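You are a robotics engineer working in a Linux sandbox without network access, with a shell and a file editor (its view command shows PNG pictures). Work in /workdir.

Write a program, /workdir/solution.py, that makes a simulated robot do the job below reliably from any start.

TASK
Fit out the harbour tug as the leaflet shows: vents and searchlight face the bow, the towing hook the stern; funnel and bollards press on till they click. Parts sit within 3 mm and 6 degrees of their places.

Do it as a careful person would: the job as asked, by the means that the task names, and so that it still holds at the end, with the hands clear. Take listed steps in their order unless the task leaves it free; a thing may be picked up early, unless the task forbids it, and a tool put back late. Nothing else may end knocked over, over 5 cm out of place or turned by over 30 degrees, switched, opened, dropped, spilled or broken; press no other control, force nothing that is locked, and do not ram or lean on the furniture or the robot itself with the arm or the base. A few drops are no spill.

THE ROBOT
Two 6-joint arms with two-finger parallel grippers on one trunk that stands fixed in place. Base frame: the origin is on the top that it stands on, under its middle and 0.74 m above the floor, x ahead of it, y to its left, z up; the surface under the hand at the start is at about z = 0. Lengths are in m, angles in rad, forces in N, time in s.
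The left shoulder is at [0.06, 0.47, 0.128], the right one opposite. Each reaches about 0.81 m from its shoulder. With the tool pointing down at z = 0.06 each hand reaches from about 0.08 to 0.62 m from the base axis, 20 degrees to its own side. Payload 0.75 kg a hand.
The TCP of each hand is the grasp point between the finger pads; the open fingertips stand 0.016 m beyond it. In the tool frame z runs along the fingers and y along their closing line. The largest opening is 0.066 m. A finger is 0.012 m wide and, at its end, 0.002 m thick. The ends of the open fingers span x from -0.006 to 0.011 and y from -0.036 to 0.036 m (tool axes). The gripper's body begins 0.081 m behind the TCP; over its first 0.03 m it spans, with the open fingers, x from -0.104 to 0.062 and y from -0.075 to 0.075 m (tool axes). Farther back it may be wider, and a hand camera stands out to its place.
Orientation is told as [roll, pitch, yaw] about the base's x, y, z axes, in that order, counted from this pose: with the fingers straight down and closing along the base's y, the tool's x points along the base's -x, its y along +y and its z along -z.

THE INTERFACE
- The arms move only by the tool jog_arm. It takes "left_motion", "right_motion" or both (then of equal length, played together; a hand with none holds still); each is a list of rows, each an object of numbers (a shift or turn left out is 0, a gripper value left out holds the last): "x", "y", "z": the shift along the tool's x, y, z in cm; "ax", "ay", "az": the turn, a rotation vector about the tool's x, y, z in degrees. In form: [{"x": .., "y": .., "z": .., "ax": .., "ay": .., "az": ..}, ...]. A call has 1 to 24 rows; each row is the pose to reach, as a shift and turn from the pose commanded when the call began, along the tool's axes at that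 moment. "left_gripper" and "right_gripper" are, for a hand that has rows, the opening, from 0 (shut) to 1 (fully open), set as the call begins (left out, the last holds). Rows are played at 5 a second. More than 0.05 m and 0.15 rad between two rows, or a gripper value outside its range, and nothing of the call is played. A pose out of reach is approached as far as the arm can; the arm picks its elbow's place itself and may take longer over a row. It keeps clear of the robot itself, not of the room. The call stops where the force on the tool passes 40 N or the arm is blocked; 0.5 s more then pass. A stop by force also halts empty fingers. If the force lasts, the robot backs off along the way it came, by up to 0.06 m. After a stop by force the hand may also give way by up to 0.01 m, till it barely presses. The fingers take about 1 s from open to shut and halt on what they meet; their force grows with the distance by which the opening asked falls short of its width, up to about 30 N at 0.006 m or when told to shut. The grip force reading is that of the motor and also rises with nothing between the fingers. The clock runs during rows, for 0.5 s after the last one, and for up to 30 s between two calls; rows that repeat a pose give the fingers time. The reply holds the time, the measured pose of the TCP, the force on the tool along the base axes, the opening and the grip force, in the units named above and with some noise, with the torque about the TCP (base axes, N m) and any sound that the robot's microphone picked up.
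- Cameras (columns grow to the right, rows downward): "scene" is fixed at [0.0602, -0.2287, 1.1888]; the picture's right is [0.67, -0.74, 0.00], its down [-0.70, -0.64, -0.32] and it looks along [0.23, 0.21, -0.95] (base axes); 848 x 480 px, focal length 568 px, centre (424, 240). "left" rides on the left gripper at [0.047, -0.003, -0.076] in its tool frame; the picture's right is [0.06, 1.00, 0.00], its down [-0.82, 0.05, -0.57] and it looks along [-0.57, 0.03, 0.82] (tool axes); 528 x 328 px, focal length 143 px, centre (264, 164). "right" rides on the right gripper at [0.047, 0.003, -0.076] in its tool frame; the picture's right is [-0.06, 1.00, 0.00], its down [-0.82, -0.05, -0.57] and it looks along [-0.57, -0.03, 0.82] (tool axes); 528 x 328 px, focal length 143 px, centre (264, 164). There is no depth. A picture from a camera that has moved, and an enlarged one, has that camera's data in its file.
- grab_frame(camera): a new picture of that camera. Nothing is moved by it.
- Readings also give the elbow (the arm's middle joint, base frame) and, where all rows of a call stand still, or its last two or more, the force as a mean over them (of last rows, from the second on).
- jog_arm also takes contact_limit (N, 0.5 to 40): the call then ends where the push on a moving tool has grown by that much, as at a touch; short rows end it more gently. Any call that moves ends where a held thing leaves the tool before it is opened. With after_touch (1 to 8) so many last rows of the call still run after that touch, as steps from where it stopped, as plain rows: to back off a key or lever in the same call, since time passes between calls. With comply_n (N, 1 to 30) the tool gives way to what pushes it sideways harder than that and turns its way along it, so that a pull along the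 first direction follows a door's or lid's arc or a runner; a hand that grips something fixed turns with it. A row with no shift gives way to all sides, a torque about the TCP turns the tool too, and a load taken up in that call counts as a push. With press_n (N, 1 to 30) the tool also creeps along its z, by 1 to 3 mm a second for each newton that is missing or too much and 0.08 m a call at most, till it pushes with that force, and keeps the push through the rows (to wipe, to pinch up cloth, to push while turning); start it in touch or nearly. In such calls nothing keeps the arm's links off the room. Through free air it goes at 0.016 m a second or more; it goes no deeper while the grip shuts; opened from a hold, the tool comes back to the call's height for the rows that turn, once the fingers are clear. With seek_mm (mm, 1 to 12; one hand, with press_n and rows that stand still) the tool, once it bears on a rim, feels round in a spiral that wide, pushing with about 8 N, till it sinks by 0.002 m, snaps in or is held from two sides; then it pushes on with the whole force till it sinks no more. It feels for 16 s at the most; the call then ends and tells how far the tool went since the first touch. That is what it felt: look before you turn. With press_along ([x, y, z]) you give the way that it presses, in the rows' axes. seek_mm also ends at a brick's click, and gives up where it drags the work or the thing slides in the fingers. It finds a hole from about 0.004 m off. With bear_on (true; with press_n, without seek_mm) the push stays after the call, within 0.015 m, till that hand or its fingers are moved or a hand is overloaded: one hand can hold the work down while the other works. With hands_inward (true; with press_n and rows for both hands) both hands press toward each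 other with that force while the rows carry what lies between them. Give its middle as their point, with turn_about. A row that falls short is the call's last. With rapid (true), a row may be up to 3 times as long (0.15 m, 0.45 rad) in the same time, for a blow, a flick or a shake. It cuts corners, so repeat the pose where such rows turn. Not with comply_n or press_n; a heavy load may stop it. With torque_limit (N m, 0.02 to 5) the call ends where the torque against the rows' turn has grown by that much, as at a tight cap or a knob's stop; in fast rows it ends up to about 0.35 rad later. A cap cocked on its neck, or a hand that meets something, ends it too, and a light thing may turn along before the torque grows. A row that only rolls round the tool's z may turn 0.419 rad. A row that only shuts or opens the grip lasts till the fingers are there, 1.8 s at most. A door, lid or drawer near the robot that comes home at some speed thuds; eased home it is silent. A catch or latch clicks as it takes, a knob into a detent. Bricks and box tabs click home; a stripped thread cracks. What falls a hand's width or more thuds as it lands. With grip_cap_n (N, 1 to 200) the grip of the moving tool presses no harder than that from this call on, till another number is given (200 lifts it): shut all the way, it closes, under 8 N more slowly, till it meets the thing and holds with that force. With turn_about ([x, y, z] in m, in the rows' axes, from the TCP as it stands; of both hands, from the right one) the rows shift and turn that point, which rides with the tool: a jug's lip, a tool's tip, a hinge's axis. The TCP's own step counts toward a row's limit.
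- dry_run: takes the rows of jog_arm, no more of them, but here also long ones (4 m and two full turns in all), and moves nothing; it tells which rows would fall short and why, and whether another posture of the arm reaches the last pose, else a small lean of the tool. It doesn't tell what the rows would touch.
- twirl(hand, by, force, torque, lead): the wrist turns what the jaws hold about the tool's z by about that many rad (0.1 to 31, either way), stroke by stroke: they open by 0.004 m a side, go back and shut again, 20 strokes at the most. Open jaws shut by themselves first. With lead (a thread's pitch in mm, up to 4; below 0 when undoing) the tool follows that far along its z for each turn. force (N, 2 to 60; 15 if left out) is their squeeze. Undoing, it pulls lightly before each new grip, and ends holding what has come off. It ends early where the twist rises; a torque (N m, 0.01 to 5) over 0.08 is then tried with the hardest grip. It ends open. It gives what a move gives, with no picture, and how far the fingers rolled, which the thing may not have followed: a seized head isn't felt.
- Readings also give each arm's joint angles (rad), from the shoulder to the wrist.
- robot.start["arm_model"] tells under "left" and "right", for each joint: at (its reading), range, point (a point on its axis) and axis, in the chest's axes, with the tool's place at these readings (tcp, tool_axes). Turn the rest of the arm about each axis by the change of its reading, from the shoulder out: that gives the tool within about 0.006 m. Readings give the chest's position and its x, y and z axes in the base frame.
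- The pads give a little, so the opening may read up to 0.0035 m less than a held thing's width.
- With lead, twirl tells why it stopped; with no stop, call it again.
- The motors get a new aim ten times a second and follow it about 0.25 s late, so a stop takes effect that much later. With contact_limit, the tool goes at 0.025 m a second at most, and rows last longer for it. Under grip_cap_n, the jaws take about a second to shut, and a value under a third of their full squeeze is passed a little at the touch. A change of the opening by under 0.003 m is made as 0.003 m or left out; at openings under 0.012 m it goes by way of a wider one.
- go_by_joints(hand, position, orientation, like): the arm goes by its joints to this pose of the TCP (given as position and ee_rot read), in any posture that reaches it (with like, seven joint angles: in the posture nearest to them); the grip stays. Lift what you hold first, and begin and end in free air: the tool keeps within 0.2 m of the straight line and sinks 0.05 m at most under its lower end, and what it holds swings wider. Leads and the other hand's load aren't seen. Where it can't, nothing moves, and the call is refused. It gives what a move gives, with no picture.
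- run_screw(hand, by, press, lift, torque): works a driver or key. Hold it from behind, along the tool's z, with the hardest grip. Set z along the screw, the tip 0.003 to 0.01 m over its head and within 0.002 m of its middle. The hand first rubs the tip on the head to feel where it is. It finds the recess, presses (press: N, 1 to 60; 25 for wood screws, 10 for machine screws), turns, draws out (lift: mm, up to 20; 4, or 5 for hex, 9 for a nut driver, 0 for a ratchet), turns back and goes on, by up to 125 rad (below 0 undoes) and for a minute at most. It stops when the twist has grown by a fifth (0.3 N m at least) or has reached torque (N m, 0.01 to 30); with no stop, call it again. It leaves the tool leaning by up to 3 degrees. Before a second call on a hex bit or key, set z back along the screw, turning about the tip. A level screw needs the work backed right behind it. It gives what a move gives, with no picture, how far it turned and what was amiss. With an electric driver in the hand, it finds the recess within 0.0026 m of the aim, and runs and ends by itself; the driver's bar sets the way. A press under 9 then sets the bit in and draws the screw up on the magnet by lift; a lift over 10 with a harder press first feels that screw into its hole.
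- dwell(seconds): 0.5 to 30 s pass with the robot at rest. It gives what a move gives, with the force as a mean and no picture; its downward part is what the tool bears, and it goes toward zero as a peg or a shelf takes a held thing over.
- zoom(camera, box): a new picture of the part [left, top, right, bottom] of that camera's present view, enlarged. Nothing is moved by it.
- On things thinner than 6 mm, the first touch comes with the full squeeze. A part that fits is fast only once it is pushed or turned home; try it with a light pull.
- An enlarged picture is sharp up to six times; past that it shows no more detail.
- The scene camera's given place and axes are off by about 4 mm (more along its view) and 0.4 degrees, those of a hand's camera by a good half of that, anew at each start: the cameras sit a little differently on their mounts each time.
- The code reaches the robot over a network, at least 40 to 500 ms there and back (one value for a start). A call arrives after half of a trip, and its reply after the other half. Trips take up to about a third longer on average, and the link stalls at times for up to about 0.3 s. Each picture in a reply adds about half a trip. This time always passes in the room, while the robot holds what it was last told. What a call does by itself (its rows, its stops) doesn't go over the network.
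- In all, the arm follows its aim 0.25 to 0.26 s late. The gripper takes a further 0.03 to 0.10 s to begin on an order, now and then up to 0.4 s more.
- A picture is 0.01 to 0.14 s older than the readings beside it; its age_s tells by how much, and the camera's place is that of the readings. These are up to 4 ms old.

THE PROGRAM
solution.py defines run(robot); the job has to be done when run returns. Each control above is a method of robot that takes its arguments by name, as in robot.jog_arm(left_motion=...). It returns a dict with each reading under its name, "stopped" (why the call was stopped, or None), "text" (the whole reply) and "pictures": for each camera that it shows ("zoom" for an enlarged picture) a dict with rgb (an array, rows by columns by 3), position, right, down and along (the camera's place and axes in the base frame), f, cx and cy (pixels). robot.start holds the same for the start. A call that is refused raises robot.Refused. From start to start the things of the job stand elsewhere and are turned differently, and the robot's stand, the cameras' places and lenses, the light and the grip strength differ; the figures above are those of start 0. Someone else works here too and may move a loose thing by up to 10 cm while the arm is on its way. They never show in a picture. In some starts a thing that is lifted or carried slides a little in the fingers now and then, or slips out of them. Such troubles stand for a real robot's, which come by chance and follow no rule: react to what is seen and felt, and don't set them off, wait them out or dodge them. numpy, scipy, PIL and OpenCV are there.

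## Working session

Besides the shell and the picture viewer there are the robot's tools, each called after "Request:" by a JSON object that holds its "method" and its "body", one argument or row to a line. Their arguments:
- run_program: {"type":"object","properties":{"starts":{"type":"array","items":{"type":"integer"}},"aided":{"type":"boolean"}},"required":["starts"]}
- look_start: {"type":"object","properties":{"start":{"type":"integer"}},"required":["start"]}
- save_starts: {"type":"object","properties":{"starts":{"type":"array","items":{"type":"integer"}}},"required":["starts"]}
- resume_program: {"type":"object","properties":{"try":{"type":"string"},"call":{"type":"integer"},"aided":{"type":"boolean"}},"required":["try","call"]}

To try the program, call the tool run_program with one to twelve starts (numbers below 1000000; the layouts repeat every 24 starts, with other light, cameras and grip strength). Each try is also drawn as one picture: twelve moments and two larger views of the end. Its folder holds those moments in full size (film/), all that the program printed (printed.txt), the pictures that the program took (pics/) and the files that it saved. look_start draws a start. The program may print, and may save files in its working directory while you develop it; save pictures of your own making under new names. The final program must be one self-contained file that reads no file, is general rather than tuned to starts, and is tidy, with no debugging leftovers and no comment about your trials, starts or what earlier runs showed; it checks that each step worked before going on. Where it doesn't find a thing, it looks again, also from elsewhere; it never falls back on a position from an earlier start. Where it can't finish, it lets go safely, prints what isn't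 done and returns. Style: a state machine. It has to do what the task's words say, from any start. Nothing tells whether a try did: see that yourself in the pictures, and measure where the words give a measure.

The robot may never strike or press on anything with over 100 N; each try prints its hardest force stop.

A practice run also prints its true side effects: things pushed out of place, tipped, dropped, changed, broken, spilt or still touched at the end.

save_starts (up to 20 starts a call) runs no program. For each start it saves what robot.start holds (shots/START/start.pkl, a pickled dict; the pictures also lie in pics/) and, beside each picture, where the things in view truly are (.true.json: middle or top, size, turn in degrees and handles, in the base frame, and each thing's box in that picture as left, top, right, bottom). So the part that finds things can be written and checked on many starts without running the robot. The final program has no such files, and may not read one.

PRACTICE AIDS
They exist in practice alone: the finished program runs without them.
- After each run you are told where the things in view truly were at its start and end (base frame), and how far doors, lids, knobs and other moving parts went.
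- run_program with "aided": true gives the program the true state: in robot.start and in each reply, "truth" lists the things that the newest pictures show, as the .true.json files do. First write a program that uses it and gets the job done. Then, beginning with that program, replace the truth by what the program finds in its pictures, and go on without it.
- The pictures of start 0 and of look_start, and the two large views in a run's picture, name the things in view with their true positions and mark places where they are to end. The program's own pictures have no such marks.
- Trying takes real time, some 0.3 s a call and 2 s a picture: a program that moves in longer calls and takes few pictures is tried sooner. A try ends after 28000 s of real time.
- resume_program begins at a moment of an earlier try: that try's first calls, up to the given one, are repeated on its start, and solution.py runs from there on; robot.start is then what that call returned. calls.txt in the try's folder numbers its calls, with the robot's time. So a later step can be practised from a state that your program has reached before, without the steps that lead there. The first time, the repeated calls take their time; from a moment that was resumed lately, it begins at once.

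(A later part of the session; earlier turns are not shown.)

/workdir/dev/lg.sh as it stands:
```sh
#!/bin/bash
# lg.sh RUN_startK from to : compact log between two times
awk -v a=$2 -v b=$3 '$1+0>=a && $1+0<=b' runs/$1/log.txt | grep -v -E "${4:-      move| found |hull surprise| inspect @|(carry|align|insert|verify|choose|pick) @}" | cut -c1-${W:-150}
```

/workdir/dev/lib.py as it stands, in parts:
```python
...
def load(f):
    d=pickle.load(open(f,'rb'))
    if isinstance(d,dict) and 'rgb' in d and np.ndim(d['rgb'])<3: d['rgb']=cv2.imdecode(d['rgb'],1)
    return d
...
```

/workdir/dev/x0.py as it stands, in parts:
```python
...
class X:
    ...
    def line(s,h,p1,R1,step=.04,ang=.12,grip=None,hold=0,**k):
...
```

```bash
cd /workdir; dev/lg.sh 022_start4 235 945
```

```text
 235.8    bear 7.0 left -0.4 at [-0.6 -0.2 -0.4 -0.2 -0.1 -0.1]
 235.8    #130 grip sup0.70 n339 tint0.67 sh1.00 s294 [-0.1 -0.  -0.1 -0.  -0.  -0. ] w 57.2
 235.8    TRY engine casing True 1 [-0.6 -0.3 -0.3 -0.2 -0.1 -0.1] rise -0.1 lean 7
 239.6    #132 seated True engine casing sup0.78 n348 tint0.85 sh1.00 s387 [-0.7  0.7 -0.5  0.  -0.1  0. ]
 239.6 approach @236 deckhouse right w58 [0d o8 c0.0 sk0|0d o8 c0.0] seat [124. -26.  25.]
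 247.9    #133 confirm deckhouse sup0.93 n364 tint0.92 sh1.00 s586 [ 4.8  5.7 -0.2 -0.2 -0.1 -0.2]
 253.7 EVENT    grasp False deckhouse w 0.0 of 58.0
 258.0 look_about @245
 258.0 EVENT look_about deckhouse
 262.5 approach @253 deckhouse right w58 [0d o8 c0.0 sk0|0d o8 c0.0] seat [195.  39.  24.]
 265.9    #141 confirm deckhouse sup0.93 n376 tint0.92 sh1.00 s629 [-0.4  0.3 -0.3 -0.1  0.   0. ]
 271.4    grasp True deckhouse w 56.8 of 58.0
 275.7    #142 grip sup0.87 n464 tint0.46 sh1.00 s433 [-0.1  0.  -0.1  0.2 -0.1 -0. ] w 56.8
 279.8    bear 2.5 left -7.2 at [-0.4 -0.3  0.7 -0.7  0.6 -0. ]
 281.0    bear 9.0 left -1.4 at [-0.3 -0.6 -1.5 -0.7  0.6 -0. ]
 281.0    #144 grip sup0.87 n462 tint0.49 sh1.00 s441 [-0.  -0.  -0.2 -0.4  0.7  0.1] w 56.8
 281.0    TRY deckhouse True 1 [-0.2 -0.3 -1.3  0.   0.2 -0.2] rise -1.2 lean 1
 285.1    #146 seated True deckhouse sup0.90 n454 tint0.71 sh1.00 s532 [-0.   0.1 -0.1  0.1  0.  -0.1]
 285.1 approach @274 bollard left w12 [38d o15 c4.8 sk0|52d o15 c2.6] seat [ 70. 228.   6.]
 302.4    #147 confirm bollard sup0.72 n118 tint0.61 sh1.00 s62 [ 0.3 -2.7  0.7  0.2  0.1  0.1]
 307.4    STOP jog_arm stopped in row 1 (left hand): the force on the tool passed its limit at 48 N (the readings are from after the stop); the comman
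 307.4 EVENT    grasp False bollard w 22.4 of 12.0
 309.8 look_about @284
 309.8 EVENT look_about bollard
 309.8 approach @286 bollard right w12 [0d o14 c0.0 sk0|1d o14 c0.7] stage [ 248. -297.    7.]
 327.7    #150 confirm bollard sup0.77 n126 tint0.64 sh1.00 s65 [-0.4  2.5 -0.3  0.   0.1 -0.1]
 334.2    grasp True bollard w 11.2 of 12.0
 339.2    #151 grip sup0.82 n136 tint0.25 sh0.88 s30 [ 1.   0.1 -1.  -0.   1.6  0.2] w 11.2
 339.2 set_down @298
 341.4    bear 1.0 left 0.3 at [ 3.8  0.  -0.6 -0.   0.   0. ]
 344.9 approach @303 bollard left w12 [53d o14 c3.5 sk0|37d o15 c1.5] seat [150.  40.   7.]
 357.6    #152 confirm bollard sup0.79 n128 tint0.30 sh1.00 s49 [ 3.7 -1.9  0.8  0.1 -0.2  0.6]
 362.6    grasp True bollard w 13.2 of 12.0
 368.3    #153 grip sup0.84 n113 tint0.52 sh0.94 s35 [ 0.1 -0.1 -0.9  0.2  0.8  0.2] w 13.2
 368.3    #154 hull not fitted
 368.3    #155 stud [0. 0.]
 372.9    bear 2.5 left -0.2 at [-0.4  0.6  2.2  0.   0.2  0.2]
 374.3    TEXT heard: snap
 374.3    bear 11.0 left -0.8 at [-0.4 -0.  -0.8  0.   0.  -0.2]
 374.3    #156 grip sup0.78 n122 tint0.33 sh0.97 s25 [ 1.8 -0.  -3.1 -0.2  2.   0.2] w 13.2
 374.3    TRY bollard True 1 [-0.4 -0.   2.8  1.  -1.8 -0.5] rise 3.2 lean 37
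 378.2    #158 seated True bollard sup0.69 n200 tint0.18 sh1.00 s20 [-0.2 -0.3  1.8  0.3 -0.5 -2.8]
 378.2 approach @327 bollard left w12 [0d o14 c0.2 sk0|1d o14 c0.0] stage [ 75. 225.   7.]
 390.6    #159 confirm bollard sup0.81 n124 tint0.67 sh1.00 s71 [-0.3  0.4 -0.5 -0.2 -0.1  0.7]
 397.1    grasp True bollard w 11.4 of 12.0
 400.7    #160 grip sup0.80 n142 tint0.32 sh0.90 s33 [ 0.8 -0.1 -1.5  0.1  2.7  0.1] w 11.4
 400.7 set_down @338
 402.6    bear 1.0 left 2.0 at [ 1.9 -0.1  1.  -0.2  0.   0.1]
 406.3 approach @343 bollard left w12 [53d o14 c3.5 sk0|38d o10 c2.7] seat [ 90. 120.   7.]
 411.6    #161 confirm bollard sup0.80 n129 tint0.46 sh1.00 s60 [2.4 1.1 1.6 0.  0.3 0. ]
 418.2    grasp True bollard w 13.2 of 12.0
 424.8    #162 grip sup0.77 n146 tint0.40 sh0.95 s34 [ 0.4 -0.4  0.   0.9  0.9  0.6] w 13.2
 424.8    #164 stud [0. 0.]
 429.0    bear 2.5 left 5.0 at [ 5.5  2.8  7.4 -0.4 -0.2  0.7]
 430.0    TRY bollard False 1 [ 6.5  2.7 15.1 -0.4 -0.5  0.8] rise 15.2 lean 36
 430.0    #165 grip sup0.84 n126 tint0.41 sh0.98 s34 [ 1.3  0.2 -0.7 -1.4  8.4 -0.2] w 13.2
 432.7    #166 grip sup0.80 n122 tint0.40 sh0.98 s31 [-0.1  0.   0.1 -0.1  0.1 -0.1] w 13.2
 432.7    #168 stud [0. 0.]
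 437.0    bear 2.5 left 0.6 at [ 0.7  0.6  2.9  0.  -0.2  0.1]
 438.2    bear 9.0 left -1.4 at [ 1.6  0.2 -1.3  0.   0.1  0.7]
 438.2    #169 grip sup0.60 n128 tint0.41 sh1.00 s19 [ 2.5  0.1 -2.1  0.1  0.5  0.1] w 11.6
 438.2    TRY bollard True 2 [ 0.3  0.3  1.7 -0.1  0.6  0.7] rise 1.8 lean 28
 440.1    bear 12 left 0.4 at [ 0.3  0.3  1.6 -0.   0.6  0.8]
 442.1    bear 18 left 0.4 at [ 0.3  0.3  1.5 -0.1  0.6  0.8]
 443.3 EVENT    click False bollard insert
 446.9    #171 seated True bollard sup0.74 n186 tint0.39 sh1.00 s42 [-0.2 -0.1  1.1 -0.1  0.3  0.2]
 446.9 press @381
 453.1    bear 4.0 left 1.0
 454.9    bear 12 left 0.4
 456.9    TEXT heard: snap
 456.9    bear 18 left -0.6
 457.9    click True bollard press
 459.0    #174 seated True bollard sup0.79 n185 tint0.51 sh1.00 s53 [ 0.1 -0.2  1.5 -0.1 -1.3 -0.6]
 459.0 approach @393 bollard left w12 [15d o15 c0.6 sk0|14d o15 c0.6] stage [269.  61.   9.]
 471.7    #175 confirm bollard sup0.84 n121 tint0.57 sh1.00 s64 [-1.4  2.4 -0.7  0.   0.   0.9]
 478.5    grasp True bollard w 11.6 of 12.0
 482.4    #176 grip sup0.69 n126 tint0.15 sh0.86 s15 [ 0.2 -0.1  1.   0.1 -3.6 -0. ] w 11.6
 482.4 set_down @405
 484.4    bear 1.0 left 2.1 at [ 1.5  1.   1.1 -0.   0.   0.3]
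 488.1 approach @410 bollard right w12 [53d o14 c3.5 sk0|37d o10 c2.6] seat [ 90. 120.   7.]
 502.1    #177 confirm bollard sup0.81 n126 tint0.52 sh1.00 s66 [ 0.9  2.4 -0.3 -0.2 -0.1  0.1]
 509.0    grasp True bollard w 13.2 of 12.0
 515.4    #178 grip sup0.86 n111 tint0.49 sh0.89 s36 [ 0.5 -0.1  0.4  1.6  1.   1.2] w 13.2
 515.4    #180 stud [-0.  -0.4]
 519.8    bear 2.5 left -0.7 at [ 1.7  0.5  1.8 -0.3 -0.2  0.1]
 520.9    bear 9.0 left -0.5 at [ 2.7  1.1 -0.4 -0.6 -0.3  0.4]
 520.9    #181 grip sup0.68 n84 tint0.49 sh0.92 s19 [ 0.5 -0.1 -0.7 -0.1  0.4 -0.1] w 13.2
 520.9    TRY bollard True 1 [ 2.8  1.2  0.4 -0.7 -0.7  0.5] rise 0.6 lean 37
 523.1    bear 12 left -1.9 at [ 2.9  1.  -2.1 -1.1 -0.5  0.2]
 525.5    TEXT heard: snap
 525.5    bear 18 left 0.0 at [ 2.9  0.8 -2.6 -0.1 -0.3 -0.8]
 526.5    click True bollard insert
 529.9    #183 seated True bollard sup0.78 n140 tint0.73 sh1.00 s48 [ 0.1  0.4  1.2 -0.1 -0.3 -0. ]
 529.9 approach @439 bollard right w12 [47d o6 c7.7 sk0|45d o10 c3.0] seat [268. -51.   6.]
 541.4    #184 confirm bollard sup0.68 n112 tint0.49 sh1.00 s49 [-0.4 -1.7 -0.1  0.2  0.1  0.5]
 547.7    grasp True bollard w 12.6 of 12.0
 553.8    #185 grip sup0.65 n174 tint0.45 sh0.93 s35 [ 0.3  0.2  0.4 -0.1  1.7 -0. ] w 12.6
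 553.8    #187 stud [0. 0.]
 557.7    bear 2.5 left 5.5 at [ 2.2  0.9  7.9  0.3 -0.2 -0.2]
 558.7    TRY bollard False 1 [ 4.3  1.8 14.5  0.4 -0.3  0. ] rise 14.6 lean 43
 558.7    #188 grip sup0.65 n173 tint0.45 sh0.91 s34 [ 0.3 -0.  -0.2 -0.1  0.4  0. ] w 12.6
 562.6    bear 2.5 left 5.4 at [ 1.   0.8  7.9  0.6 -0.1 -0.1]
 563.5    TRY bollard False 2 [ 1.5  1.4 13.5  0.5 -0.2 -0.1] rise 13.6 lean 43
 563.5    #189 grip sup0.66 n174 tint0.45 sh0.91 s35 [ 0.1 -0.  -0.   0.1  0.4  0. ] w 12.4
 567.3    bear 2.5 left 5.8 at [ 2.3  0.8  8.2  0.5 -0.2 -0. ]
 568.2    TRY bollard False 3 [ 3.9  1.6 10.8  0.5 -0.4 -0.1] rise 10.9 lean 42
 568.2    #190 grip sup0.65 n170 tint0.46 sh0.91 s34 [ 0.1 -0.   0.1  0.1  0.3  0.1] w 12.4
 571.9    bear 2.5 left 5.9 at [ 1.4  0.2  8.3  0.6 -0.2 -0.3]
 572.9    TRY bollard False 4 [ 1.9  0.6 13.6  0.8 -0.3 -0.3] rise 13.8 lean 42
 572.9    #191 grip sup0.67 n170 tint0.46 sh0.91 s37 [ 0.   0.  -0.1 -0.1 -0.1 -0.1] w 12.4
 576.0    bear 2.5 left 5.9 at [ 1.8  0.7  8.4  0.7 -0.1 -0.3]
 577.0    TRY bollard False 5 [ 3.   1.3 11.8  0.8 -0.1  0. ] rise 11.9 lean 42
 577.0    #192 grip sup0.67 n171 tint0.47 sh0.91 s37 [ 0.1 -0.   0.1  0.1  0.3  0. ] w 12.4
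 580.8    bear 2.5 left 5.7 at [ 1.8  1.1  8.2  0.8 -0.  -0.3]
 581.8    TRY bollard False 6 [ 4.2  2.2 13.8  0.8 -0.1  0.1] rise 13.9 lean 42
 581.8    #193 grip sup0.65 n171 tint0.47 sh0.91 s35 [ 0.1  0.  -0.  -0.1  0.1 -0. ] w 12.4
 584.0    #194 grip sup0.65 n167 tint0.51 sh0.93 s36 [ 0.  -0.   0.1  0.2  0.5  0.2] w 12.4
 584.0    #196 stud [0. 0.]
 588.4    bear 2.5 left 4.5 at [0.3 0.3 7.  0.4 0.1 0.4]
 589.3    TRY bollard False 7 [ 2.8  1.8 14.8  0.3  0.1  0.4] rise 14.8 lean 41
 589.3    #197 grip sup0.65 n172 tint0.48 sh0.93 s36 [ 0.1 -0.  -0.2 -0.2 -0.3 -0.1] w 12.4
 593.0    bear 2.5 left 4.8 at [ 0.5  0.2  7.2  0.5 -0.2  0.1]
 594.0    TRY bollard False 8 [ 2.   1.3 12.4  0.4 -0.1 -0.1] rise 12.5 lean 41
 594.0    #198 grip sup0.68 n165 tint0.46 sh0.93 s36 [ 0.1  0.   0.1 -0.1  0.3  0. ] w 12.4
 597.7    bear 2.5 left -1.2 at [ 0.1 -0.2  1.2  0.   0.  -0.3]
 598.7    bear 7.0 left 0.8 at [ 0.   0.1  0.9  0.2  0.5 -0.3]
 598.7    #199 grip sup0.72 n173 tint0.45 sh0.91 s41 [ 0.  -0.1 -0.2  0.4 -0.4  0.1] w 12.4
 598.7    TRY bollard True 9 [ 0.1 -0.1  1.1 -0.3  0.4 -0.2] rise 1.1 lean 42
 600.6    bear 12 left 0.4 at [ 0.2 -0.1  1.  -0.4  0.6 -0.2]
 602.6    TEXT heard: snap
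 602.6    bear 18 left -0.4 at [-0.1 -0.4 -0.  -0.4  0.3  0.3]
 603.6    click True bollard insert
 607.5    #201 seated True bollard sup0.65 n166 tint0.28 sh0.98 s26 [ 0.1 -0.3  0.4 -0.  -0.1 -0.2]
 607.5 approach @519 anchor winch right w28 [0d o14 c0.0 sk0|0d o14 c0.0] seat [ 238. -115.   14.]
 610.8    #202 confirm anchor winch sup0.64 n289 tint0.65 sh1.00 s133 [-0.6  0.5 -0.   0.3 -0.8 -0.2]
 615.9    grasp True anchor winch w 26.8 of 28.0
 621.0    #203 grip sup0.70 n375 tint0.47 sh0.97 s100 [ 0.4  0.2 -0.4  0.8  0.4  0.5] w 26.8
 621.0    #205 stud [-0.   0.1]
 624.3    bear 2.5 left 4.2 at [ 0.7  0.4  6.6  0.2 -0.1 -0.3]
 625.3    TRY anchor winch False 1 [ 2.3  2.  13.   0.3 -0.2 -0.2] rise 13.1 lean 1
 625.3    #206 grip sup0.67 n379 tint0.38 sh0.97 s83 [-0.   0.  -0.1 -0.1  0.4 -0.2] w 26.8
 628.8    bear 2.5 left -2.3 at [-0.1  0.1  0.1 -0.2  0.4  0.1]
 630.0    bear 7.0 left 0.2 at [-0.1 -0.   0.2 -0.4  0.5  0.1]
 630.0    #207 grip sup0.67 n372 tint0.38 sh0.98 s81 [-0.   0.  -0.   0.1 -0.1 -0. ] w 26.8
 630.0    TRY anchor winch True 2 [-0.1 -0.   0.3 -0.3  0.4  0.2] rise 0.5 lean 1
 633.7    #209 seated True anchor winch sup0.70 n388 tint0.67 sh1.00 s133 [ 0.3 -0.  -0.2 -0.3  0.   0.1]
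 633.7 approach @546 lifeboat left w25 [0d o14 c0.0 sk0|0d o14 c0.0] seat [272. 337.  12.]
 640.2    #210 confirm lifeboat sup0.96 n222 tint0.96 sh1.00 s281 [-0.6 -0.6  1.3 -0.  -0.   0.1]
 646.9    grasp True lifeboat w 23.0 of 25.3
 653.9    #211 grip sup0.78 n239 tint0.33 sh0.96 s94 [ 0.1 -0.  -0.4  0.1  0.6  0.7] w 23.0
 653.9    #213 stud [0. 0.]
 658.4    bear 2.5 left 5.3 at [ 2.6  0.9  7.7 -0.3 -0.4  0.1]
 659.4    TRY lifeboat False 1 [ 2.2  3.2 14.8 -0.3 -0.3  0.1] rise 15.0 lean 1
 659.4    #214 grip sup0.82 n237 tint0.30 sh0.96 s100 [-0.  -0.  -0.4  0.1  0.6  0. ] w 23.0
 663.2    bear 2.5 left -1.0 at [0.3 0.7 1.4 0.1 0.2 0.1]
 664.2    bear 7.0 left 0.2 at [ 0.3  0.5  0.2  0.2  0.2 -0.1]
 664.2    #215 grip sup0.84 n235 tint0.29 sh0.97 s103 [ 0.  -0.  -0.2  0.   0.3 -0.1] w 23.0
 664.2    TRY lifeboat True 2 [0.2 0.7 0.4 0.5 0.3 0. ] rise 0.7 lean 1
 668.3    #217 seated True lifeboat sup0.93 n297 tint0.95 sh1.00 s267 [-0.1  0.3  0.   0.1 -0.   0.1]
 668.3 approach @578 towing post left w14 [0d o14 c0.0 sk0|0d o14 c0.0] seat [195. 188.  14.]
 670.6    #218 confirm towing post sup0.90 n109 tint0.73 sh1.00 s82 [-2.1 -0.9  0.4 -0.1 -0.  -0.6]
 676.9    grasp True towing post w 12.8 of 14.0
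 684.7    #219 grip sup0.85 n129 tint0.24 sh1.00 s35 [-0.2 -0.  -0.2 -0.   0.8  0.1] w 12.8
 684.7    #221 stud [-0.1  0. ]
 688.8    bear 2.5 left 5.2 at [ 2.9  1.6  7.6 -0.3 -0.2  0.3]
 689.8    TRY towing post False 1 [ 4.4  2.2 15.4 -0.4 -0.3  0.5] rise 15.5 lean 1
 689.8    #222 grip sup0.78 n128 tint0.20 sh1.00 s28 [ 0.1 -0.  -0.2  0.3  0.   0.1] w 12.8
 693.9    bear 2.5 left 5.3 at [ 1.9  2.   7.7 -0.2  0.1  0.3]
 694.8    TRY towing post False 2 [ 3.3  3.4 15.2 -0.4 -0.2  0.3] rise 15.2 lean 1
 694.8    #223 grip sup0.77 n129 tint0.23 sh1.00 s29 [-0.1  0.1  0.1  0.1  0.1  0.3] w 12.8
 698.7    bear 2.5 left 5.3 at [ 2.3  2.   7.7 -0.3 -0.1  0.4]
 699.8    TRY towing post False 3 [ 2.   2.7 14.9 -0.4 -0.2  0.7] rise 14.9 lean 1
 699.8    #224 grip sup0.76 n130 tint0.27 sh1.00 s31 [-0.2  0.   0.1  0.   0.4  0.1] w 12.8
 703.6    bear 2.5 left -0.2 at [ 0.1  0.7  2.2 -0.  -0.1 -0.1]
 704.8    bear 7.0 left -0.6 at [-0.1  0.4 -0.6 -0.   0.  -0.1]
 704.8    #225 grip sup0.81 n108 tint0.18 sh0.91 s25 [-0.1  0.   0.1  0.   0.2  0. ] w 12.8
 704.8    TRY towing post True 4 [-0.1  0.4 -0.7 -0.2  0.  -0.1] rise -0.7 lean 1
 708.7    #227 seated True towing post sup0.79 n156 tint0.81 sh1.00 s71 [-0.1  0.1 -0.1 -0.3 -0.2  0.5]
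 708.7 approach @621 cowl vent left w13 [7d o14 c1.7 sk0|7d o14 c1.8] seat [445. 196.  19.]
 716.4    #228 confirm cowl vent sup0.78 n170 tint0.47 sh1.00 s85 [-1.4 -0.1  1.3  0.2 -0.3  0.7]
 723.2    grasp True cowl vent w 12.4 of 13.0
 727.8    #229 grip sup0.68 n243 tint0.04 sh1.00 s30 [ 0.6 -0.1 -0.3 -0.3 -0.7 -0.2] w 12.4
 727.8 set_down @633
 729.8    bear 1.0 left 1.2 at [ 0.1  1.4  0.2 -0.  -0.1  0.3]
 733.3 approach @638 cowl vent left w13 [nand o14 c0.2 sk0|0d o14 c0.7] seat [330. 280.  21.]
 736.6    #230 confirm cowl vent sup0.73 n149 tint0.83 sh1.00 s90 [ 0.2  1.8  0.3 -0.1  0.1  0.1]
 743.3    grasp True cowl vent w 12.0 of 13.0
 747.7    #231 grip sup0.74 n202 tint0.08 sh0.99 s36 [-0.4 -0.1  0.7  0.6  0.1 -0.3] w 12.0
 747.7    #233 confirm engine casing sup0.73 n486 tint0.85 sh0.99 s361 [-0.5  0.8  0.2 -0.1 -0.1 -0. ]
 747.7    #234 stud [-0.1 -0. ]
 752.2    bear 2.5 left 5.2 at [ 1.4  0.5  7.6 -0.4 -0.4  0.2]
 753.2    TRY cowl vent False 1 [ 1.4  1.4 11.  -0.1 -0.3  0.2] rise 11.0 lean 1
 753.2    #235 grip sup0.75 n199 tint0.04 sh1.00 s34 [-0.  -0.   0.1  0.1  0.1  0. ] w 12.0
 756.9    bear 2.5 left 3.9 at [ 0.2 -0.3  6.3 -0.1 -0.1  0. ]
 757.9    TRY cowl vent False 2 [ 3.   1.8 12.5 -0.1  0.1  0.2] rise 12.5 lean 1
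 757.9    #236 grip sup0.77 n198 tint0.04 sh0.99 s35 [-0.1 -0.   0.1  0.  -0.  -0. ] w 12.0
 761.7    bear 2.5 left -1.1 at [-0.6  1.2  1.3  0.1  0.3  0.1]
 762.9    bear 5.0 left -0.7 at [-0.8  0.5 -0.7 -0.1  0.1  0.2]
 762.9    #237 grip sup0.78 n183 tint0.03 sh0.97 s33 [-0.4 -0.  -0.   0.  -0.9 -0. ] w 12.0
 762.9    TRY cowl vent True 3 [-1.3  0.5 -0.6 -0.1  1.   0.3] rise -0.5 lean 1
 766.8    #239 confirm engine casing sup0.65 n353 tint0.88 sh0.94 s227 [-0.4  0.7 -0.3 -0.1 -0.1 -0. ]
 766.8    #240 seated True cowl vent sup0.65 n218 tint0.71 sh1.00 s59 [-0.3  0.4  0.3  0.3  0.4 -0.2]
 766.8 approach @676 cowl vent left w13 [13d o16 c5.5 sk11|8d o14 c1.2] seat [472.  55.  21.]
 770.2    #241 confirm cowl vent sup0.68 n189 tint0.79 sh1.00 s108 [-1.5  0.3  1.   0.3 -0.1  0.4]
 776.6    grasp True cowl vent w 12.2 of 13.0
 783.8    #242 grip sup0.65 n183 tint0.76 sh0.95 s61 [ -5.9  -0.5  -0.7   0.1 -14.3   0.8] w 12.2
 787.4    #243 grip sup0.59 n201 tint0.31 sh0.95 s28 [ 0.2 -0.3  0.2  0.7  0.3  0.2] w 12.2
 787.4 set_down @690
 789.3    bear 1.0 left 1.5 at [-0.1  0.3  0.5  0.1  0.1 -0.1]
 793.1 approach @695 cowl vent left w13 [7d o14 c0.5 sk0|8d o14 c1.2] seat [330. 280.  21.]
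 794.2    #244 confirm cowl vent sup0.70 n151 tint0.91 sh1.00 s91 [-1.5 -7.4 -0.1  0.1  0.1  0.9]
 801.2    grasp True cowl vent w 12.0 of 13.0
 806.0    #245 grip sup0.68 n218 tint0.44 sh1.00 s60 [ 0.2 -0.   0.2 -0.   0.3  0.1] w 12.0
 806.0    #247 confirm engine casing sup0.81 n332 tint0.89 sh0.89 s290 [-0.7  0.8 -0.  -0.1  0.  -0.1]
 806.0    #248 stud [0.  0.1]
 810.5    bear 2.5 left 5.7 at [ 2.2  0.8  8.1 -0.5 -0.3  0.2]
 811.4    TRY cowl vent False 1 [ 3.8  1.6 12.3 -0.6 -0.4  0.2] rise 12.4 lean 8
 811.4    #249 grip sup0.67 n213 tint0.26 sh1.00 s42 [-0.1 -0.1  0.2  0.   0.1  0.2] w 12.0
 815.1    bear 2.5 left 5.5 at [ 3.4  1.1  7.9 -0.5 -0.3  0.5]
 816.1    TRY cowl vent False 2 [ 4.2  0.1 17.9 -0.8 -0.6  0.7] rise 18.1 lean 8
 816.1    #250 grip sup0.66 n218 tint0.37 sh1.00 s51 [ 0.   0.  -0.1  0.   0.   0. ] w 12.0
 820.4    bear 2.5 left 5.6 at [ 3.   0.5  8.  -0.5 -0.3  0.2]
 821.3    TRY cowl vent False 3 [ 4.2  1.5 14.9 -0.4 -0.4  0.2] rise 15.0 lean 8
 821.3    #251 grip sup0.66 n213 tint0.32 sh1.00 s45 [-0.  -0.1  0.   0.1  0.1  0.2] w 12.0
 825.0    bear 2.5 left 5.3 at [ 2.9  1.5  7.7 -0.4 -0.1  0.2]
 826.0    TRY cowl vent False 4 [ 3.9  2.7 12.1 -0.3 -0.1  0.1] rise 12.2 lean 8
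 826.0    #252 grip sup0.67 n214 tint0.28 sh1.00 s43 [-0.   0.   0.1 -0.1  0.  -0. ] w 12.0
 829.7    bear 2.5 left 5.3 at [ 2.2  1.4  7.7 -0.6 -0.3  0. ]
 830.7    TRY cowl vent False 5 [ 2.3  1.9 12.1 -0.5 -0.3  0.1] rise 12.2 lean 8
 830.7    #253 grip sup0.67 n215 tint0.31 sh1.00 s45 [ 0.   0.  -0.1 -0.1  0.  -0.1] w 12.0
 834.5    bear 2.5 left 5.5 at [ 3.   0.8  7.9 -0.4 -0.3  0.1]
 835.5    TRY cowl vent False 6 [ 3.8  2.3 10.7 -0.3 -0.2  0.1] rise 10.8 lean 8
 835.5    #254 grip sup0.66 n211 tint0.33 sh1.00 s46 [-0.   0.  -0.1 -0.  -0.1 -0.2] w 12.0
 837.3    #255 grip sup0.69 n217 tint0.42 sh1.00 s57 [ 0.1  0.  -0.2 -0.   0.2 -0.1] w 12.0
 837.3    #257 confirm engine casing sup0.81 n339 tint0.89 sh0.89 s304 [-0.4  0.4  0.4 -0.1  0.1 -0.1]
 837.3    #258 stud [0.  0.1]
 841.8    bear 2.5 left 5.3 at [ 2.3  1.1  7.7 -0.3 -0.2  0.2]
 842.7    TRY cowl vent False 7 [ 2.6  1.5 15.5 -0.2 -0.2  0.1] rise 15.5 lean 8
 842.7    #259 grip sup0.67 n214 tint0.34 sh1.00 s49 [-0.1 -0.   0.1 -0.   0.1  0.1] w 12.0
 846.4    bear 2.5 left 5.0 at [ 2.3  1.9  7.4 -0.1 -0.2  0. ]
 847.4    TRY cowl vent False 8 [ 2.4  2.4 11.6 -0.  -0.  -0.1] rise 11.6 lean 8
 847.4    #260 grip sup0.66 n212 tint0.30 sh1.00 s44 [-0. -0.  0.  0. -0.  0.] w 12.0
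 850.7    bear 2.5 left 4.9 at [ 2.2  2.4  7.2 -0.2 -0.2 -0. ]
 851.7    TRY cowl vent False 9 [ 1.2  4.2 10.   0.1 -0.  -0. ] rise 10.0 lean 8
 851.7    #261 grip sup0.66 n212 tint0.28 sh1.00 s41 [-0.  0.  0. -0.  0. -0.] w 12.0
 855.4    bear 2.5 left 4.9 at [ 2.9  1.1  7.3 -0.4 -0.3  0.5]
 856.3    TRY cowl vent False 10 [ 3.5  0.2 19.4 -0.7 -0.6  0.7] rise 19.6 lean 9
 856.3    #262 grip sup0.67 n214 tint0.38 sh1.00 s53 [ 0.1  0.  -0.3 -0.   0.2 -0.1] w 12.0
 860.0    bear 2.5 left 5.1 at [ 2.7  1.1  7.5 -0.4 -0.2  0.2]
 861.0    TRY cowl vent False 11 [ 2.2  2.1 11.  -0.2 -0.1  0.3] rise 11.0 lean 8
 861.0    #263 grip sup0.67 n213 tint0.33 sh1.00 s48 [-0.  -0.  -0.   0.  -0.1  0.1] w 12.0
 864.7    bear 2.5 left -2.2 at [-0.4  0.6  0.2  0.4  0.2  0.1]
 866.5    bear 13.0 left -0.8 at [-0.5  0.6 -0.8  0.5  0.3  0.2]
 866.5    #264 grip sup0.65 n198 tint0.18 sh0.99 s29 [-0.   0.1  0.2 -0.  -0.1  0.1] w 12.0
 866.5    TRY cowl vent True 12 [-0.5  0.7 -1.   0.5  0.2  0.2] rise -0.9 lean 8
 870.6    #266 confirm engine casing sup0.85 n271 tint0.90 sh0.85 s241 [-0.4  0.4  0.  -0.   0.1 -0.1]
 870.6    #267 seated True cowl vent sup0.68 n205 tint0.70 sh1.00 s67 [-0.1  0.5 -0.   0.1 -0.5  0.2]
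 870.6 approach @793 funnel left w32 [53d o14 c2.2 sk0|37d o14 c1.2] seat [467. 268.  16.]
 876.4    #268 confirm funnel sup0.88 n289 tint0.22 sh1.00 s187 [-0.5 -0.1  0.2 -0.   0.   0.2]
 876.4 look_about @795
 876.4 EVENT look_about funnel
 876.4 approach @797 funnel left w32 [53d o14 c2.2 sk0|37d o14 c1.2] seat [466. 268.  16.]
 878.7    #271 confirm funnel sup0.88 n283 tint0.24 sh1.00 s188 [-0.3  0.2  0.  -0.1  0.1  0. ]
 878.7 look_about @799
 878.7 EVENT look_about funnel
 878.7 approach @801 funnel left w32 [53d o14 c2.2 sk0|37d o14 c1.2] seat [466. 268.  17.]
 880.8    #274 confirm funnel sup0.87 n287 tint0.23 sh1.00 s187 [-0.2 -0.2 -0.7  0.   0.  -0.1]
 880.8 look_about @803
 880.8 EVENT look_about funnel
 880.8 survey @805
 891.7 approach @812 funnel left w32 [53d o14 c2.2 sk0|37d o14 c1.2] seat [466. 269.  16.]
 894.7    #282 confirm funnel sup0.88 n292 tint0.25 sh1.00 s199 [-0.2 -0.7 -0.5 -0.   0.1  0.3]
 894.7 look_about @814
 894.7 EVENT look_about funnel
 894.7 approach @817 funnel left w32 [53d o14 c2.2 sk0|37d o14 c1.2] seat [466. 268.  16.]
 897.9    #286 confirm funnel sup0.87 n288 tint0.25 sh1.00 s193 [ 0.3 -0.6  0.5 -0.   0.   0.1]
 897.9 look_about @819
 897.9 EVENT look_about funnel
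 897.9 survey @821
 909.5 approach @828 funnel left w32 [53d o14 c2.2 sk0|37d o14 c1.2] seat [466. 268.  16.]
 912.5    #294 confirm funnel sup0.87 n289 tint0.25 sh1.00 s192 [ 0.1 -0.6 -0.1  0.   0.   0.3]
 912.5 look_about @830
 912.5 EVENT look_about funnel
 912.5 approach @833 funnel left w32 [53d o14 c2.2 sk0|37d o14 c1.2] seat [466. 268.  16.]
 915.2    #298 confirm funnel sup0.87 n286 tint0.24 sh1.00 s186 [ 0.2 -0.3  0.5 -0.1  0.1 -0. ]
 915.2 look_about @835
 915.2 EVENT look_about funnel
 915.2 approach @838 funnel left w32 [53d o14 c2.2 sk0|37d o14 c1.2] seat [466. 268.  16.]
 918.3    #302 confirm funnel sup0.86 n283 tint0.22 sh1.00 s176 [-0.2 -0.  -0.4 -0.   0.1  0.1]
 918.3 look_about @840
 918.3 EVENT look_about funnel
 918.3 survey @842
 930.0 approach @849 funnel left w32 [53d o14 c2.2 sk0|37d o14 c1.2] seat [466. 268.  16.]
 932.8    #310 confirm funnel sup0.89 n292 tint0.21 sh1.00 s191 [ 0.3 -0.1 -0.6  0.1 -0.   0.2]
 932.8 look_about @851
 932.8 EVENT look_about funnel
 932.8 approach @854 funnel left w32 [52d o14 c2.2 sk0|37d o14 c1.2] seat [466. 269.  15.]
 936.1    #314 confirm funnel sup0.86 n286 tint0.25 sh1.00 s189 [-0.5 -1.2  1.2 -0.2  0.2 -0. ]
 936.1 look_about @856
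 936.1 EVENT look_about funnel
 936.1 give_up @859
 936.1 EVENT give_up funnel
 936.1 finish @859
```

```bash
cd /workdir; cat dev/show.py; cat dev/off.py; O=1 python3 dev/show.py 022_start0 127 129 131 137
```

```text
# show.py run n n n ... [-o]: pictures with overlay of believed things
from off import *
run=sys.argv[1]; ims=[]; W=int(os.environ.get('W',528))
for n in sys.argv[2:]:
    f=glob.glob(f'runs/{run}*/d/{int(n):03d}_*.pkl')[0]; d=load(f); v=View(d,d['est'])
    items=[(KIND[t[0]].model,t[1] if t[4] is None else d['tool']@t[4]) for t in d['things'] if t[5] and (t[4] is None or d['tool'] is not None)] if os.environ.get('O') else []
    im=overlay(v,items,1,6) if items else v.rgb[...,::-1].copy()
    cv2.putText(im,os.path.basename(f)[:-4],(3,14),0,.5,(0,255,255),1); ims.append(im)
sheet(ims,'t1.png',min(len(ims),int(os.environ.get('C',3))),W)
# offline stand-ins for Site / Shot from saved pictures
from refit import *
import time
SLOTS=kit_slots(); KINDS=list(dict.fromkeys(s.kind for s in SLOTS)); KIND={k.name:k for k in KINDS}
KIND['tug searchlight']=KIND['searchlight']; KIND['deck bollard']=KIND['bollard']
class FakeRobot:
    def __init__(s,st): s.start=st
RIG=Rig(FakeRobot(load('/workdir/shots/0/start.pkl')))
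class OShot:
    def __init__(s,f):
        s.d=d=load(f) if isinstance(f,str) else f; s.name=f; s.number=RIG.shots=RIG.shots+1; s.camera=d['cam']; s.view=View(d); s.arm=RIG.arms.get(s.camera); s.opening=d['opening']
        s.postures={RIG.arms[h]:p for h,p in d['arms']}
    def tool(s): return s.d['tool']
    def pose(s): return s.d['est']
    def doubt(s,T): A=adjoint(inverse(T)); return A@s.d['doubt0']@A.T+Shot.wobble(s,T)
def osite(d):
    site=Site(RIG); site.hull_start=d['hull']; site.leaflet=d['leaflet']; return site
G={}; exec(open('/workdir/dev/ck.py').read())
def ck(run,n=None):
    fs=sorted(glob.glob(f'/workdir/runs/{run}*/ck/[0-9]*.pkl')); f=fs[-1] if n is None else [f for f in fs if int(os.path.basename(f)[:4])==n][-1]
    return load_ck(None,f)[0]
```

View /workdir/t1.png

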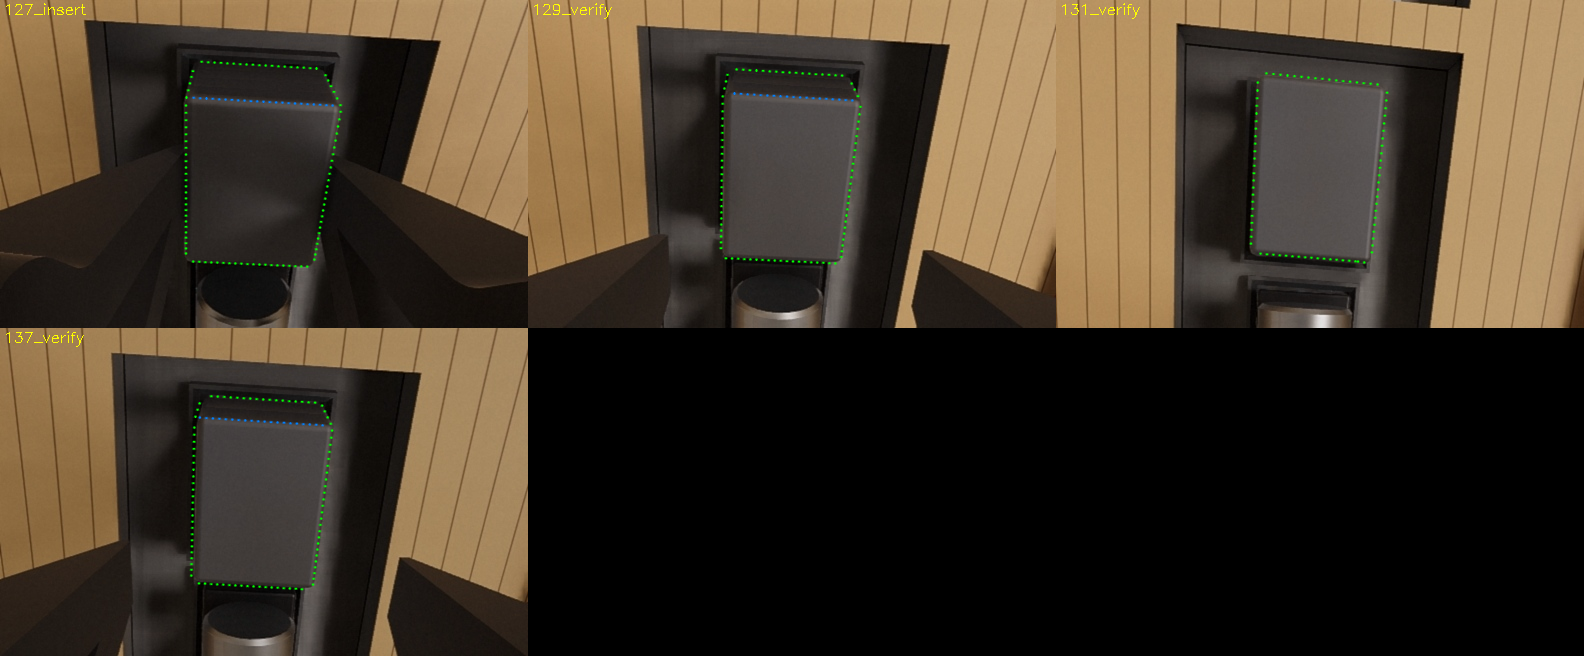

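```bash
cd /workdir; ls runs/022_start3 | head -20; sed -n '214,222p;410,420p' runs/022_start3/calls.txt | cut -c1-400; grep -n -i "short\|reach" runs/022_start3/printed.txt | head -3 | cut -c1-300
```

```text
calls.txt
ck
d
film
film.png
log.txt
moves.pkl
pics
printed.txt
solution.py
214 268.3 s zoom
215 268.5 s zoom
216 275.8 s jog_arm
217 280.0 s jog_arm
218 280.1 s zoom
219 281.0 s jog_arm
220 281.8 s jog_arm
221 283.0 s jog_arm
222 283.8 s go_by_joints
410 549.6 s zoom
411 549.7 s zoom
412 553.1 s jog_arm
413 557.7 s jog_arm
414 557.8 s zoom
415 558.7 s jog_arm
416 559.5 s jog_arm
417 560.7 s jog_arm
418 561.5 s go_by_joints
419 566.1 s jog_arm
420 567.9 s jog_arm
2:282s TROUBLE pick bollard the arm fell short; 296s TROUBLE pick bollard the arm fell short; 423s look_about bollard; 560s TROUBLE pick lifeboat the arm fell short; 568s TROUBLE approach lifeboat the arm fell short; 576s TROUBLE approach lifeboat the arm fell short; 584s TROUBLE approach lifeboat t
```

```bash
cd /workdir; cat > dev/m1.py <<'E'
from off import *
run,t0,t1=sys.argv[1],float(sys.argv[2]),float(sys.argv[3])
M=pickle.load(open(f'runs/{run}/moves.pkl','rb'))
np.set_printoptions(precision=1,suppress=True,linewidth=220)
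for m in M:
    if t0<=m['t']<=t1:
        print(f"{m['t']:6.1f} {m['side'][0]} {m['state'][:6]:6s} n{len(m['path'])} want",(m['path'][-1]-m['q0'])*1e3,'aim-want',(m['aim']-m['path'][-1])*1e3,'err',(m['q']-m['path'][-1])*1e3,'push' if m['push'] is not None else '')
E
python3 dev/m1.py 022_start4 684 706;  python3 dev/m1.py 022_start4 826 843
```

```text
 684.7 l carry  n67 want [ -218.5   521.1 -1072.3    -2.1   556.6  3305.3] aim-want [ -2.2  -6.1 -16.5  -1.6   3.3   0.9] err [-5.1 -5.7 -0.9 -0.4  2.4 -1.1] 
 686.3 l insert n3 want [  9.3  22.6  45.5  -8.1 -52.3   8. ] aim-want [ 1.4 -6.1 -1.7 -1.6 -2.   0.9] err [-7.5 -6.1  1.   0.1  0.6 -4.3] 
 687.1 l insert n1 want [ 7.5  6.1 -1.  -0.1 -0.6  4.3] aim-want [  1.4  -6.1 -13.8  -0.7  -0.4   0.9] err [-7.5 -1.5 -1.8  0.5  1.5 -4.4] 
 687.9 l insert n1 want [ 7.5  1.5  1.8 -0.5 -1.5  4.4] aim-want [ 1.4 -6.1 -1.7 -1.  -2.   0.9] err [-6.4  0.3 -3.6  0.2  3.6 -1.2] 
 688.8 l insert n2 want [  6.4   3.9  27.   -0.2 -31.2   1.4] aim-want [ 1.5  2.9  2.5 -1.1 -2.   0.8] err [-6.9 -5.6 -8.   0.7  8.1 -2.6] push
 689.8 l insert n1 want [ -0.   -2.  -11.7   0.   13.7  -0.1] aim-want [ -0.4 -36.  -16.4  -0.7   3.3  -0.8] err [-2.8 -2.1 -7.5 -0.6  6.8  1. ] 
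 690.9 l insert n1 want [8.  7.9 0.5 3.8 3.2 1.4] aim-want [ 1.4 -6.1 -6.7  0.3  3.4  0.9] err [ -8.5   4.4 -11.9   2.9  14.1   1.8] 
 691.9 l insert n1 want [  8.5  -4.4  11.9  -2.9 -14.1  -1.8] aim-want [  1.4 -36.1  -1.7  -1.6  -2.   -2.2] err [-6.6  0.7 -9.8  1.9 10.2 -2.4] 
 692.7 l insert n1 want [  6.6  -0.7   9.8  -1.9 -10.2   2.4] aim-want [  1.4 -28.4  -1.7  -1.6  -2.    0.9] err [-7.1 -1.2 -3.6  3.1  4.3 -3.2] 
 693.9 l insert n2 want [  7.2   5.4  27.   -3.1 -31.9   3.3] aim-want [ 1.5  2.9  2.5 -1.9 -2.   0.9] err [-7.  -6.7 -6.4  3.5 10.3 -2.9] push
 694.8 l insert n1 want [ -0.   -1.9 -11.5  -0.   13.5  -0. ] aim-want [ -0.4 -36.  -16.4  -0.6   3.3  -0.7] err [-3.4 -6.7  0.9 -1.6  1.1 -2.6] 
 696.0 l insert n1 want [ 10.   13.1 -10.2  -1.1   6.3  10.1] aim-want [  1.4  -6.2 -16.4  -1.3   3.4   0.9] err [ -6.9 -12.3   4.9   1.1  -1.9  -5.9] 
 696.8 l insert n1 want [ 6.9 12.3 -4.9 -1.1  1.9  5.9] aim-want [  1.4  -6.2 -16.4  -1.3   3.4   0.9] err [ -6.8 -12.    4.3   1.1  -1.7  -5.8] 
 697.5 l insert n1 want [ 6.8 12.  -4.3 -1.1  1.7  5.8] aim-want [  1.4  -6.2 -16.4  -1.3   3.4   0.9] err [ -6.8 -12.    4.3   1.1  -1.7  -5.8] 
 698.7 l insert n3 want [  6.8  16.1  19.2  -1.1 -25.9   5.9] aim-want [ 1.5  2.9  2.5 -1.9 -2.   0.9] err [-7.4 -7.7 -4.7  2.7  7.5 -0.3] push
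 699.8 l insert n1 want [ -0.   -1.9 -11.6  -0.   13.5  -0. ] aim-want [ -0.4 -36.  -16.4  -0.6   3.3  -0.7] err [ 0.2 -5.9  0.7 -1.1  3.1  4.9] 
 700.9 l insert n1 want [  9.1  17.4 -18.5  -5.7  14.3  -1. ] aim-want [  1.4  -6.2 -16.4  -1.6   3.4  -1.7] err [ -4.   -0.2 -10.1  -1.2   7.   -1.7] 
 701.7 l insert n1 want [ 4.   0.2 10.1  1.2 -7.   1.7] aim-want [  1.4 -19.3  -1.7   0.1  -1.9   0.9] err [ -3.8   0.4 -11.5  -1.2   7.8  -1.4] 
 702.5 l insert n1 want [ 3.8 -0.4 11.5  1.2 -7.8  1.4] aim-want [  1.4 -25.5  -1.7   0.1  -1.9   0.8] err [ -4.1   0.3 -11.3  -0.4   8.3  -1.8] 
 703.6 l insert n3 want [  4.1   3.7  35.    0.4 -36.    2. ] aim-want [ 1.5  2.8  2.5 -0.6 -2.1  0.9] err [-0.4 -2.7  5.2 -1.4 -3.6 -1.3] push
 704.8 l insert n2 want [ 0.   1.1  5.5 -0.  -6.6  0.1] aim-want [-0.2 15.4  9.8 -1.5 -2.3 -0.6] err [ 0.   1.6 -0.7  1.7  0.3 -0.4] push
 706.0 l insert n1 want [ 0.  0.  0.  0. -0.  0.] aim-want [ -0.4 -21.2  -9.   -0.7   0.7  -0.6] err [-0.1 -0.4  0.  -0.   0.4 -0.1] push
 826.0 l insert n1 want [ -0.   -0.3 -14.    0.2  14.2  -1.6] aim-want [ -0.4 -25.8 -17.2  -1.3   2.4  -2.2] err [-2.7  0.7 -1.5  0.2  2.7 -4.2] 
 827.0 l insert n1 want [ 9.5  2.9 -3.5 -1.7  4.5  6.6] aim-want [  1.4  -6.9 -17.2  -2.4   2.4   0.9] err [-6.4 -4.   5.2  1.5 -6.9 -1.5] 
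 827.7 l insert n1 want [ 6.4  4.  -5.2 -1.5  6.9  1.5] aim-want [  1.4  -6.9 -17.2  -2.4   2.4   0.9] err [-5.7 -4.1  5.3  1.4 -6.9 -0.8] 
 828.5 l insert n1 want [ 5.7  4.1 -5.3 -1.4  6.9  0.8] aim-want [  1.4  -6.9 -17.2  -2.3   2.4   0.2] err [-5.7 -4.1  5.3  1.4 -6.9 -0.8] 
 829.7 l insert n2 want [  5.8   5.   23.5  -1.7 -22.6   4.2] aim-want [ 1.5  2.8  2.5 -1.6 -2.1  0.9] err [ -5.5 -11.7   3.4   1.8  -3.5  -4.6] push
 830.7 l insert n1 want [ -0.   -0.4 -14.    0.2  14.3  -1.6] aim-want [ -0.4 -27.  -17.2  -1.3   2.4  -2.2] err [-0.2  0.2 -0.3 -1.2  2.   1.4] 
 831.8 l insert n1 want [  5.6  10.  -15.7  -0.1  14.2   0.4] aim-want [  1.4  -6.9 -17.2  -1.4   2.4  -0.3] err [-5.9 -7.4  3.5  0.4 -1.2 -2.3] 
 832.6 l insert n1 want [ 5.9  7.4 -3.5 -0.4  1.2  2.3] aim-want [  1.4  -6.9 -17.2  -1.6   1.9   0.9] err [-5.9 -7.4  3.5  0.4 -1.2 -2.3] 
 833.4 l insert n1 want [ 5.9  7.4 -3.5 -0.4  1.2  2.3] aim-want [  1.4  -6.9 -17.2  -1.6   1.9   0.9] err [-5.9 -7.4  3.5  0.4 -1.2 -2.3] 
 834.5 l insert n3 want [  5.9   8.4  25.2  -0.7 -28.3   5.7] aim-want [ 1.5  2.8  2.5 -1.3 -2.1  0.9] err [ -5.5  -3.9 -11.1   0.4   6.2  -4. ] push
 835.5 l insert n1 want [ -0.   -0.3 -13.4   0.2  13.6  -1.5] aim-want [ -0.4 -25.8 -17.2  -1.3   2.4  -2.2] err [-3.  -2.2  8.3  0.6 -5.  -3.1] 
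 836.5 l insert n2 want [ -0.1   2.  -70.3   0.5  67.8  -7.6] aim-want [ -0.5  -6.9 -17.2  -0.9   2.4  -2.2] err [-2.1 -1.4  2.5 -0.7 -1.6 -0.6] 
 837.3 l carry  n2 want [ 10.5  14.7 -34.    0.3  28.3   2.7] aim-want [  1.4  -7.  -17.1  -1.    2.4   0.9] err [-5.8 -4.  -0.3  0.6  1.  -0.6] 
 838.8 l insert n2 want [  5.7  -4.6  86.8  -1.1 -81.1   5.5] aim-want [  1.4 -38.6  -1.9  -2.4  -3.    0.9] err [-5.3 -3.6 -8.1  0.4  7.8 -2. ] 
 839.8 l insert n1 want [ 5.3  3.6  8.1 -0.4 -7.8  2. ] aim-want [ 1.4 -6.9 -1.9 -1.6 -3.   0.9] err [-4.8 -4.9  7.7 -0.  -4.3 -0.2] 
 840.6 l insert n1 want [ 4.8  4.9 -7.7  0.   4.3  0.2] aim-want [  1.4  -6.9 -17.2  -1.4   2.4  -0.4] err [-4.3 -3.7 -5.8 -1.2  9.8  1.4] 
 841.8 l insert n3 want [  4.3   4.5  34.6   0.9 -39.3   1.9] aim-want [ 1.5  2.8  2.5  0.4 -2.1  0.9] err [-4.5 -4.8 -8.8 -0.2  7.  -2.3] push
 842.7 l insert n1 want [ -0.   -0.3 -14.1   0.2  14.3  -1.6] aim-want [ -0.4 -25.9 -17.2  -1.3   2.4  -2.2] err [ -0.9  -0.2 -11.   -0.2  11.9  -3.2] 
```

```bash
cd /workdir; cat > dev/m2.py <<'E'
from off import *
def plot(series,W=1500,H=170,lim=15):
    im=np.full((H,W,3),255,np.uint8)
    for y in range(-40,41,5): cv2.line(im,(0,int(H/2-y*H/2/lim)),(W,int(H/2-y*H/2/lim)),(0,0,0) if y==0 else (220,220,220),1)
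    for x,y,c in series: cv2.circle(im,(int(x*W),int(H/2-y*H/2/lim)),2,c,-1)
    return im
ims=[]
for run,side in [a.split(':') for a in sys.argv[2:]]:
    M=[m for m in pickle.load(open(f'runs/{run}/moves.pkl','rb')) if m['side']==side]; j=int(sys.argv[1])
    S=[]
    for k,m in enumerate(M):
        if m['push'] is not None or m['stopped']: continue
        d=(m['q']-m['q0'])[j] if len(m['path'])<6 else (m['path'][-1]-m['path'][-4])[j]/10
        S.append((k/len(M),(m['aim']-m['q'])[j]*1e3,(0,0,255) if d>.0015 else (255,0,0) if d<-.0015 else (160,160,160)))
        S.append((k/len(M),m['q'][j]*8,(0,180,0)))
    im=plot(S); cv2.putText(im,run+side,(3,14),0,.5,(0,0,0),1); ims.append(im)
cv2.imwrite('t1.png',np.vstack(ims))
E
python3 dev/m2.py 0 022_start4:left 022_start4:right 022_start3:left 022_start3:right 022_start0:left
```

```text
(no output)
```

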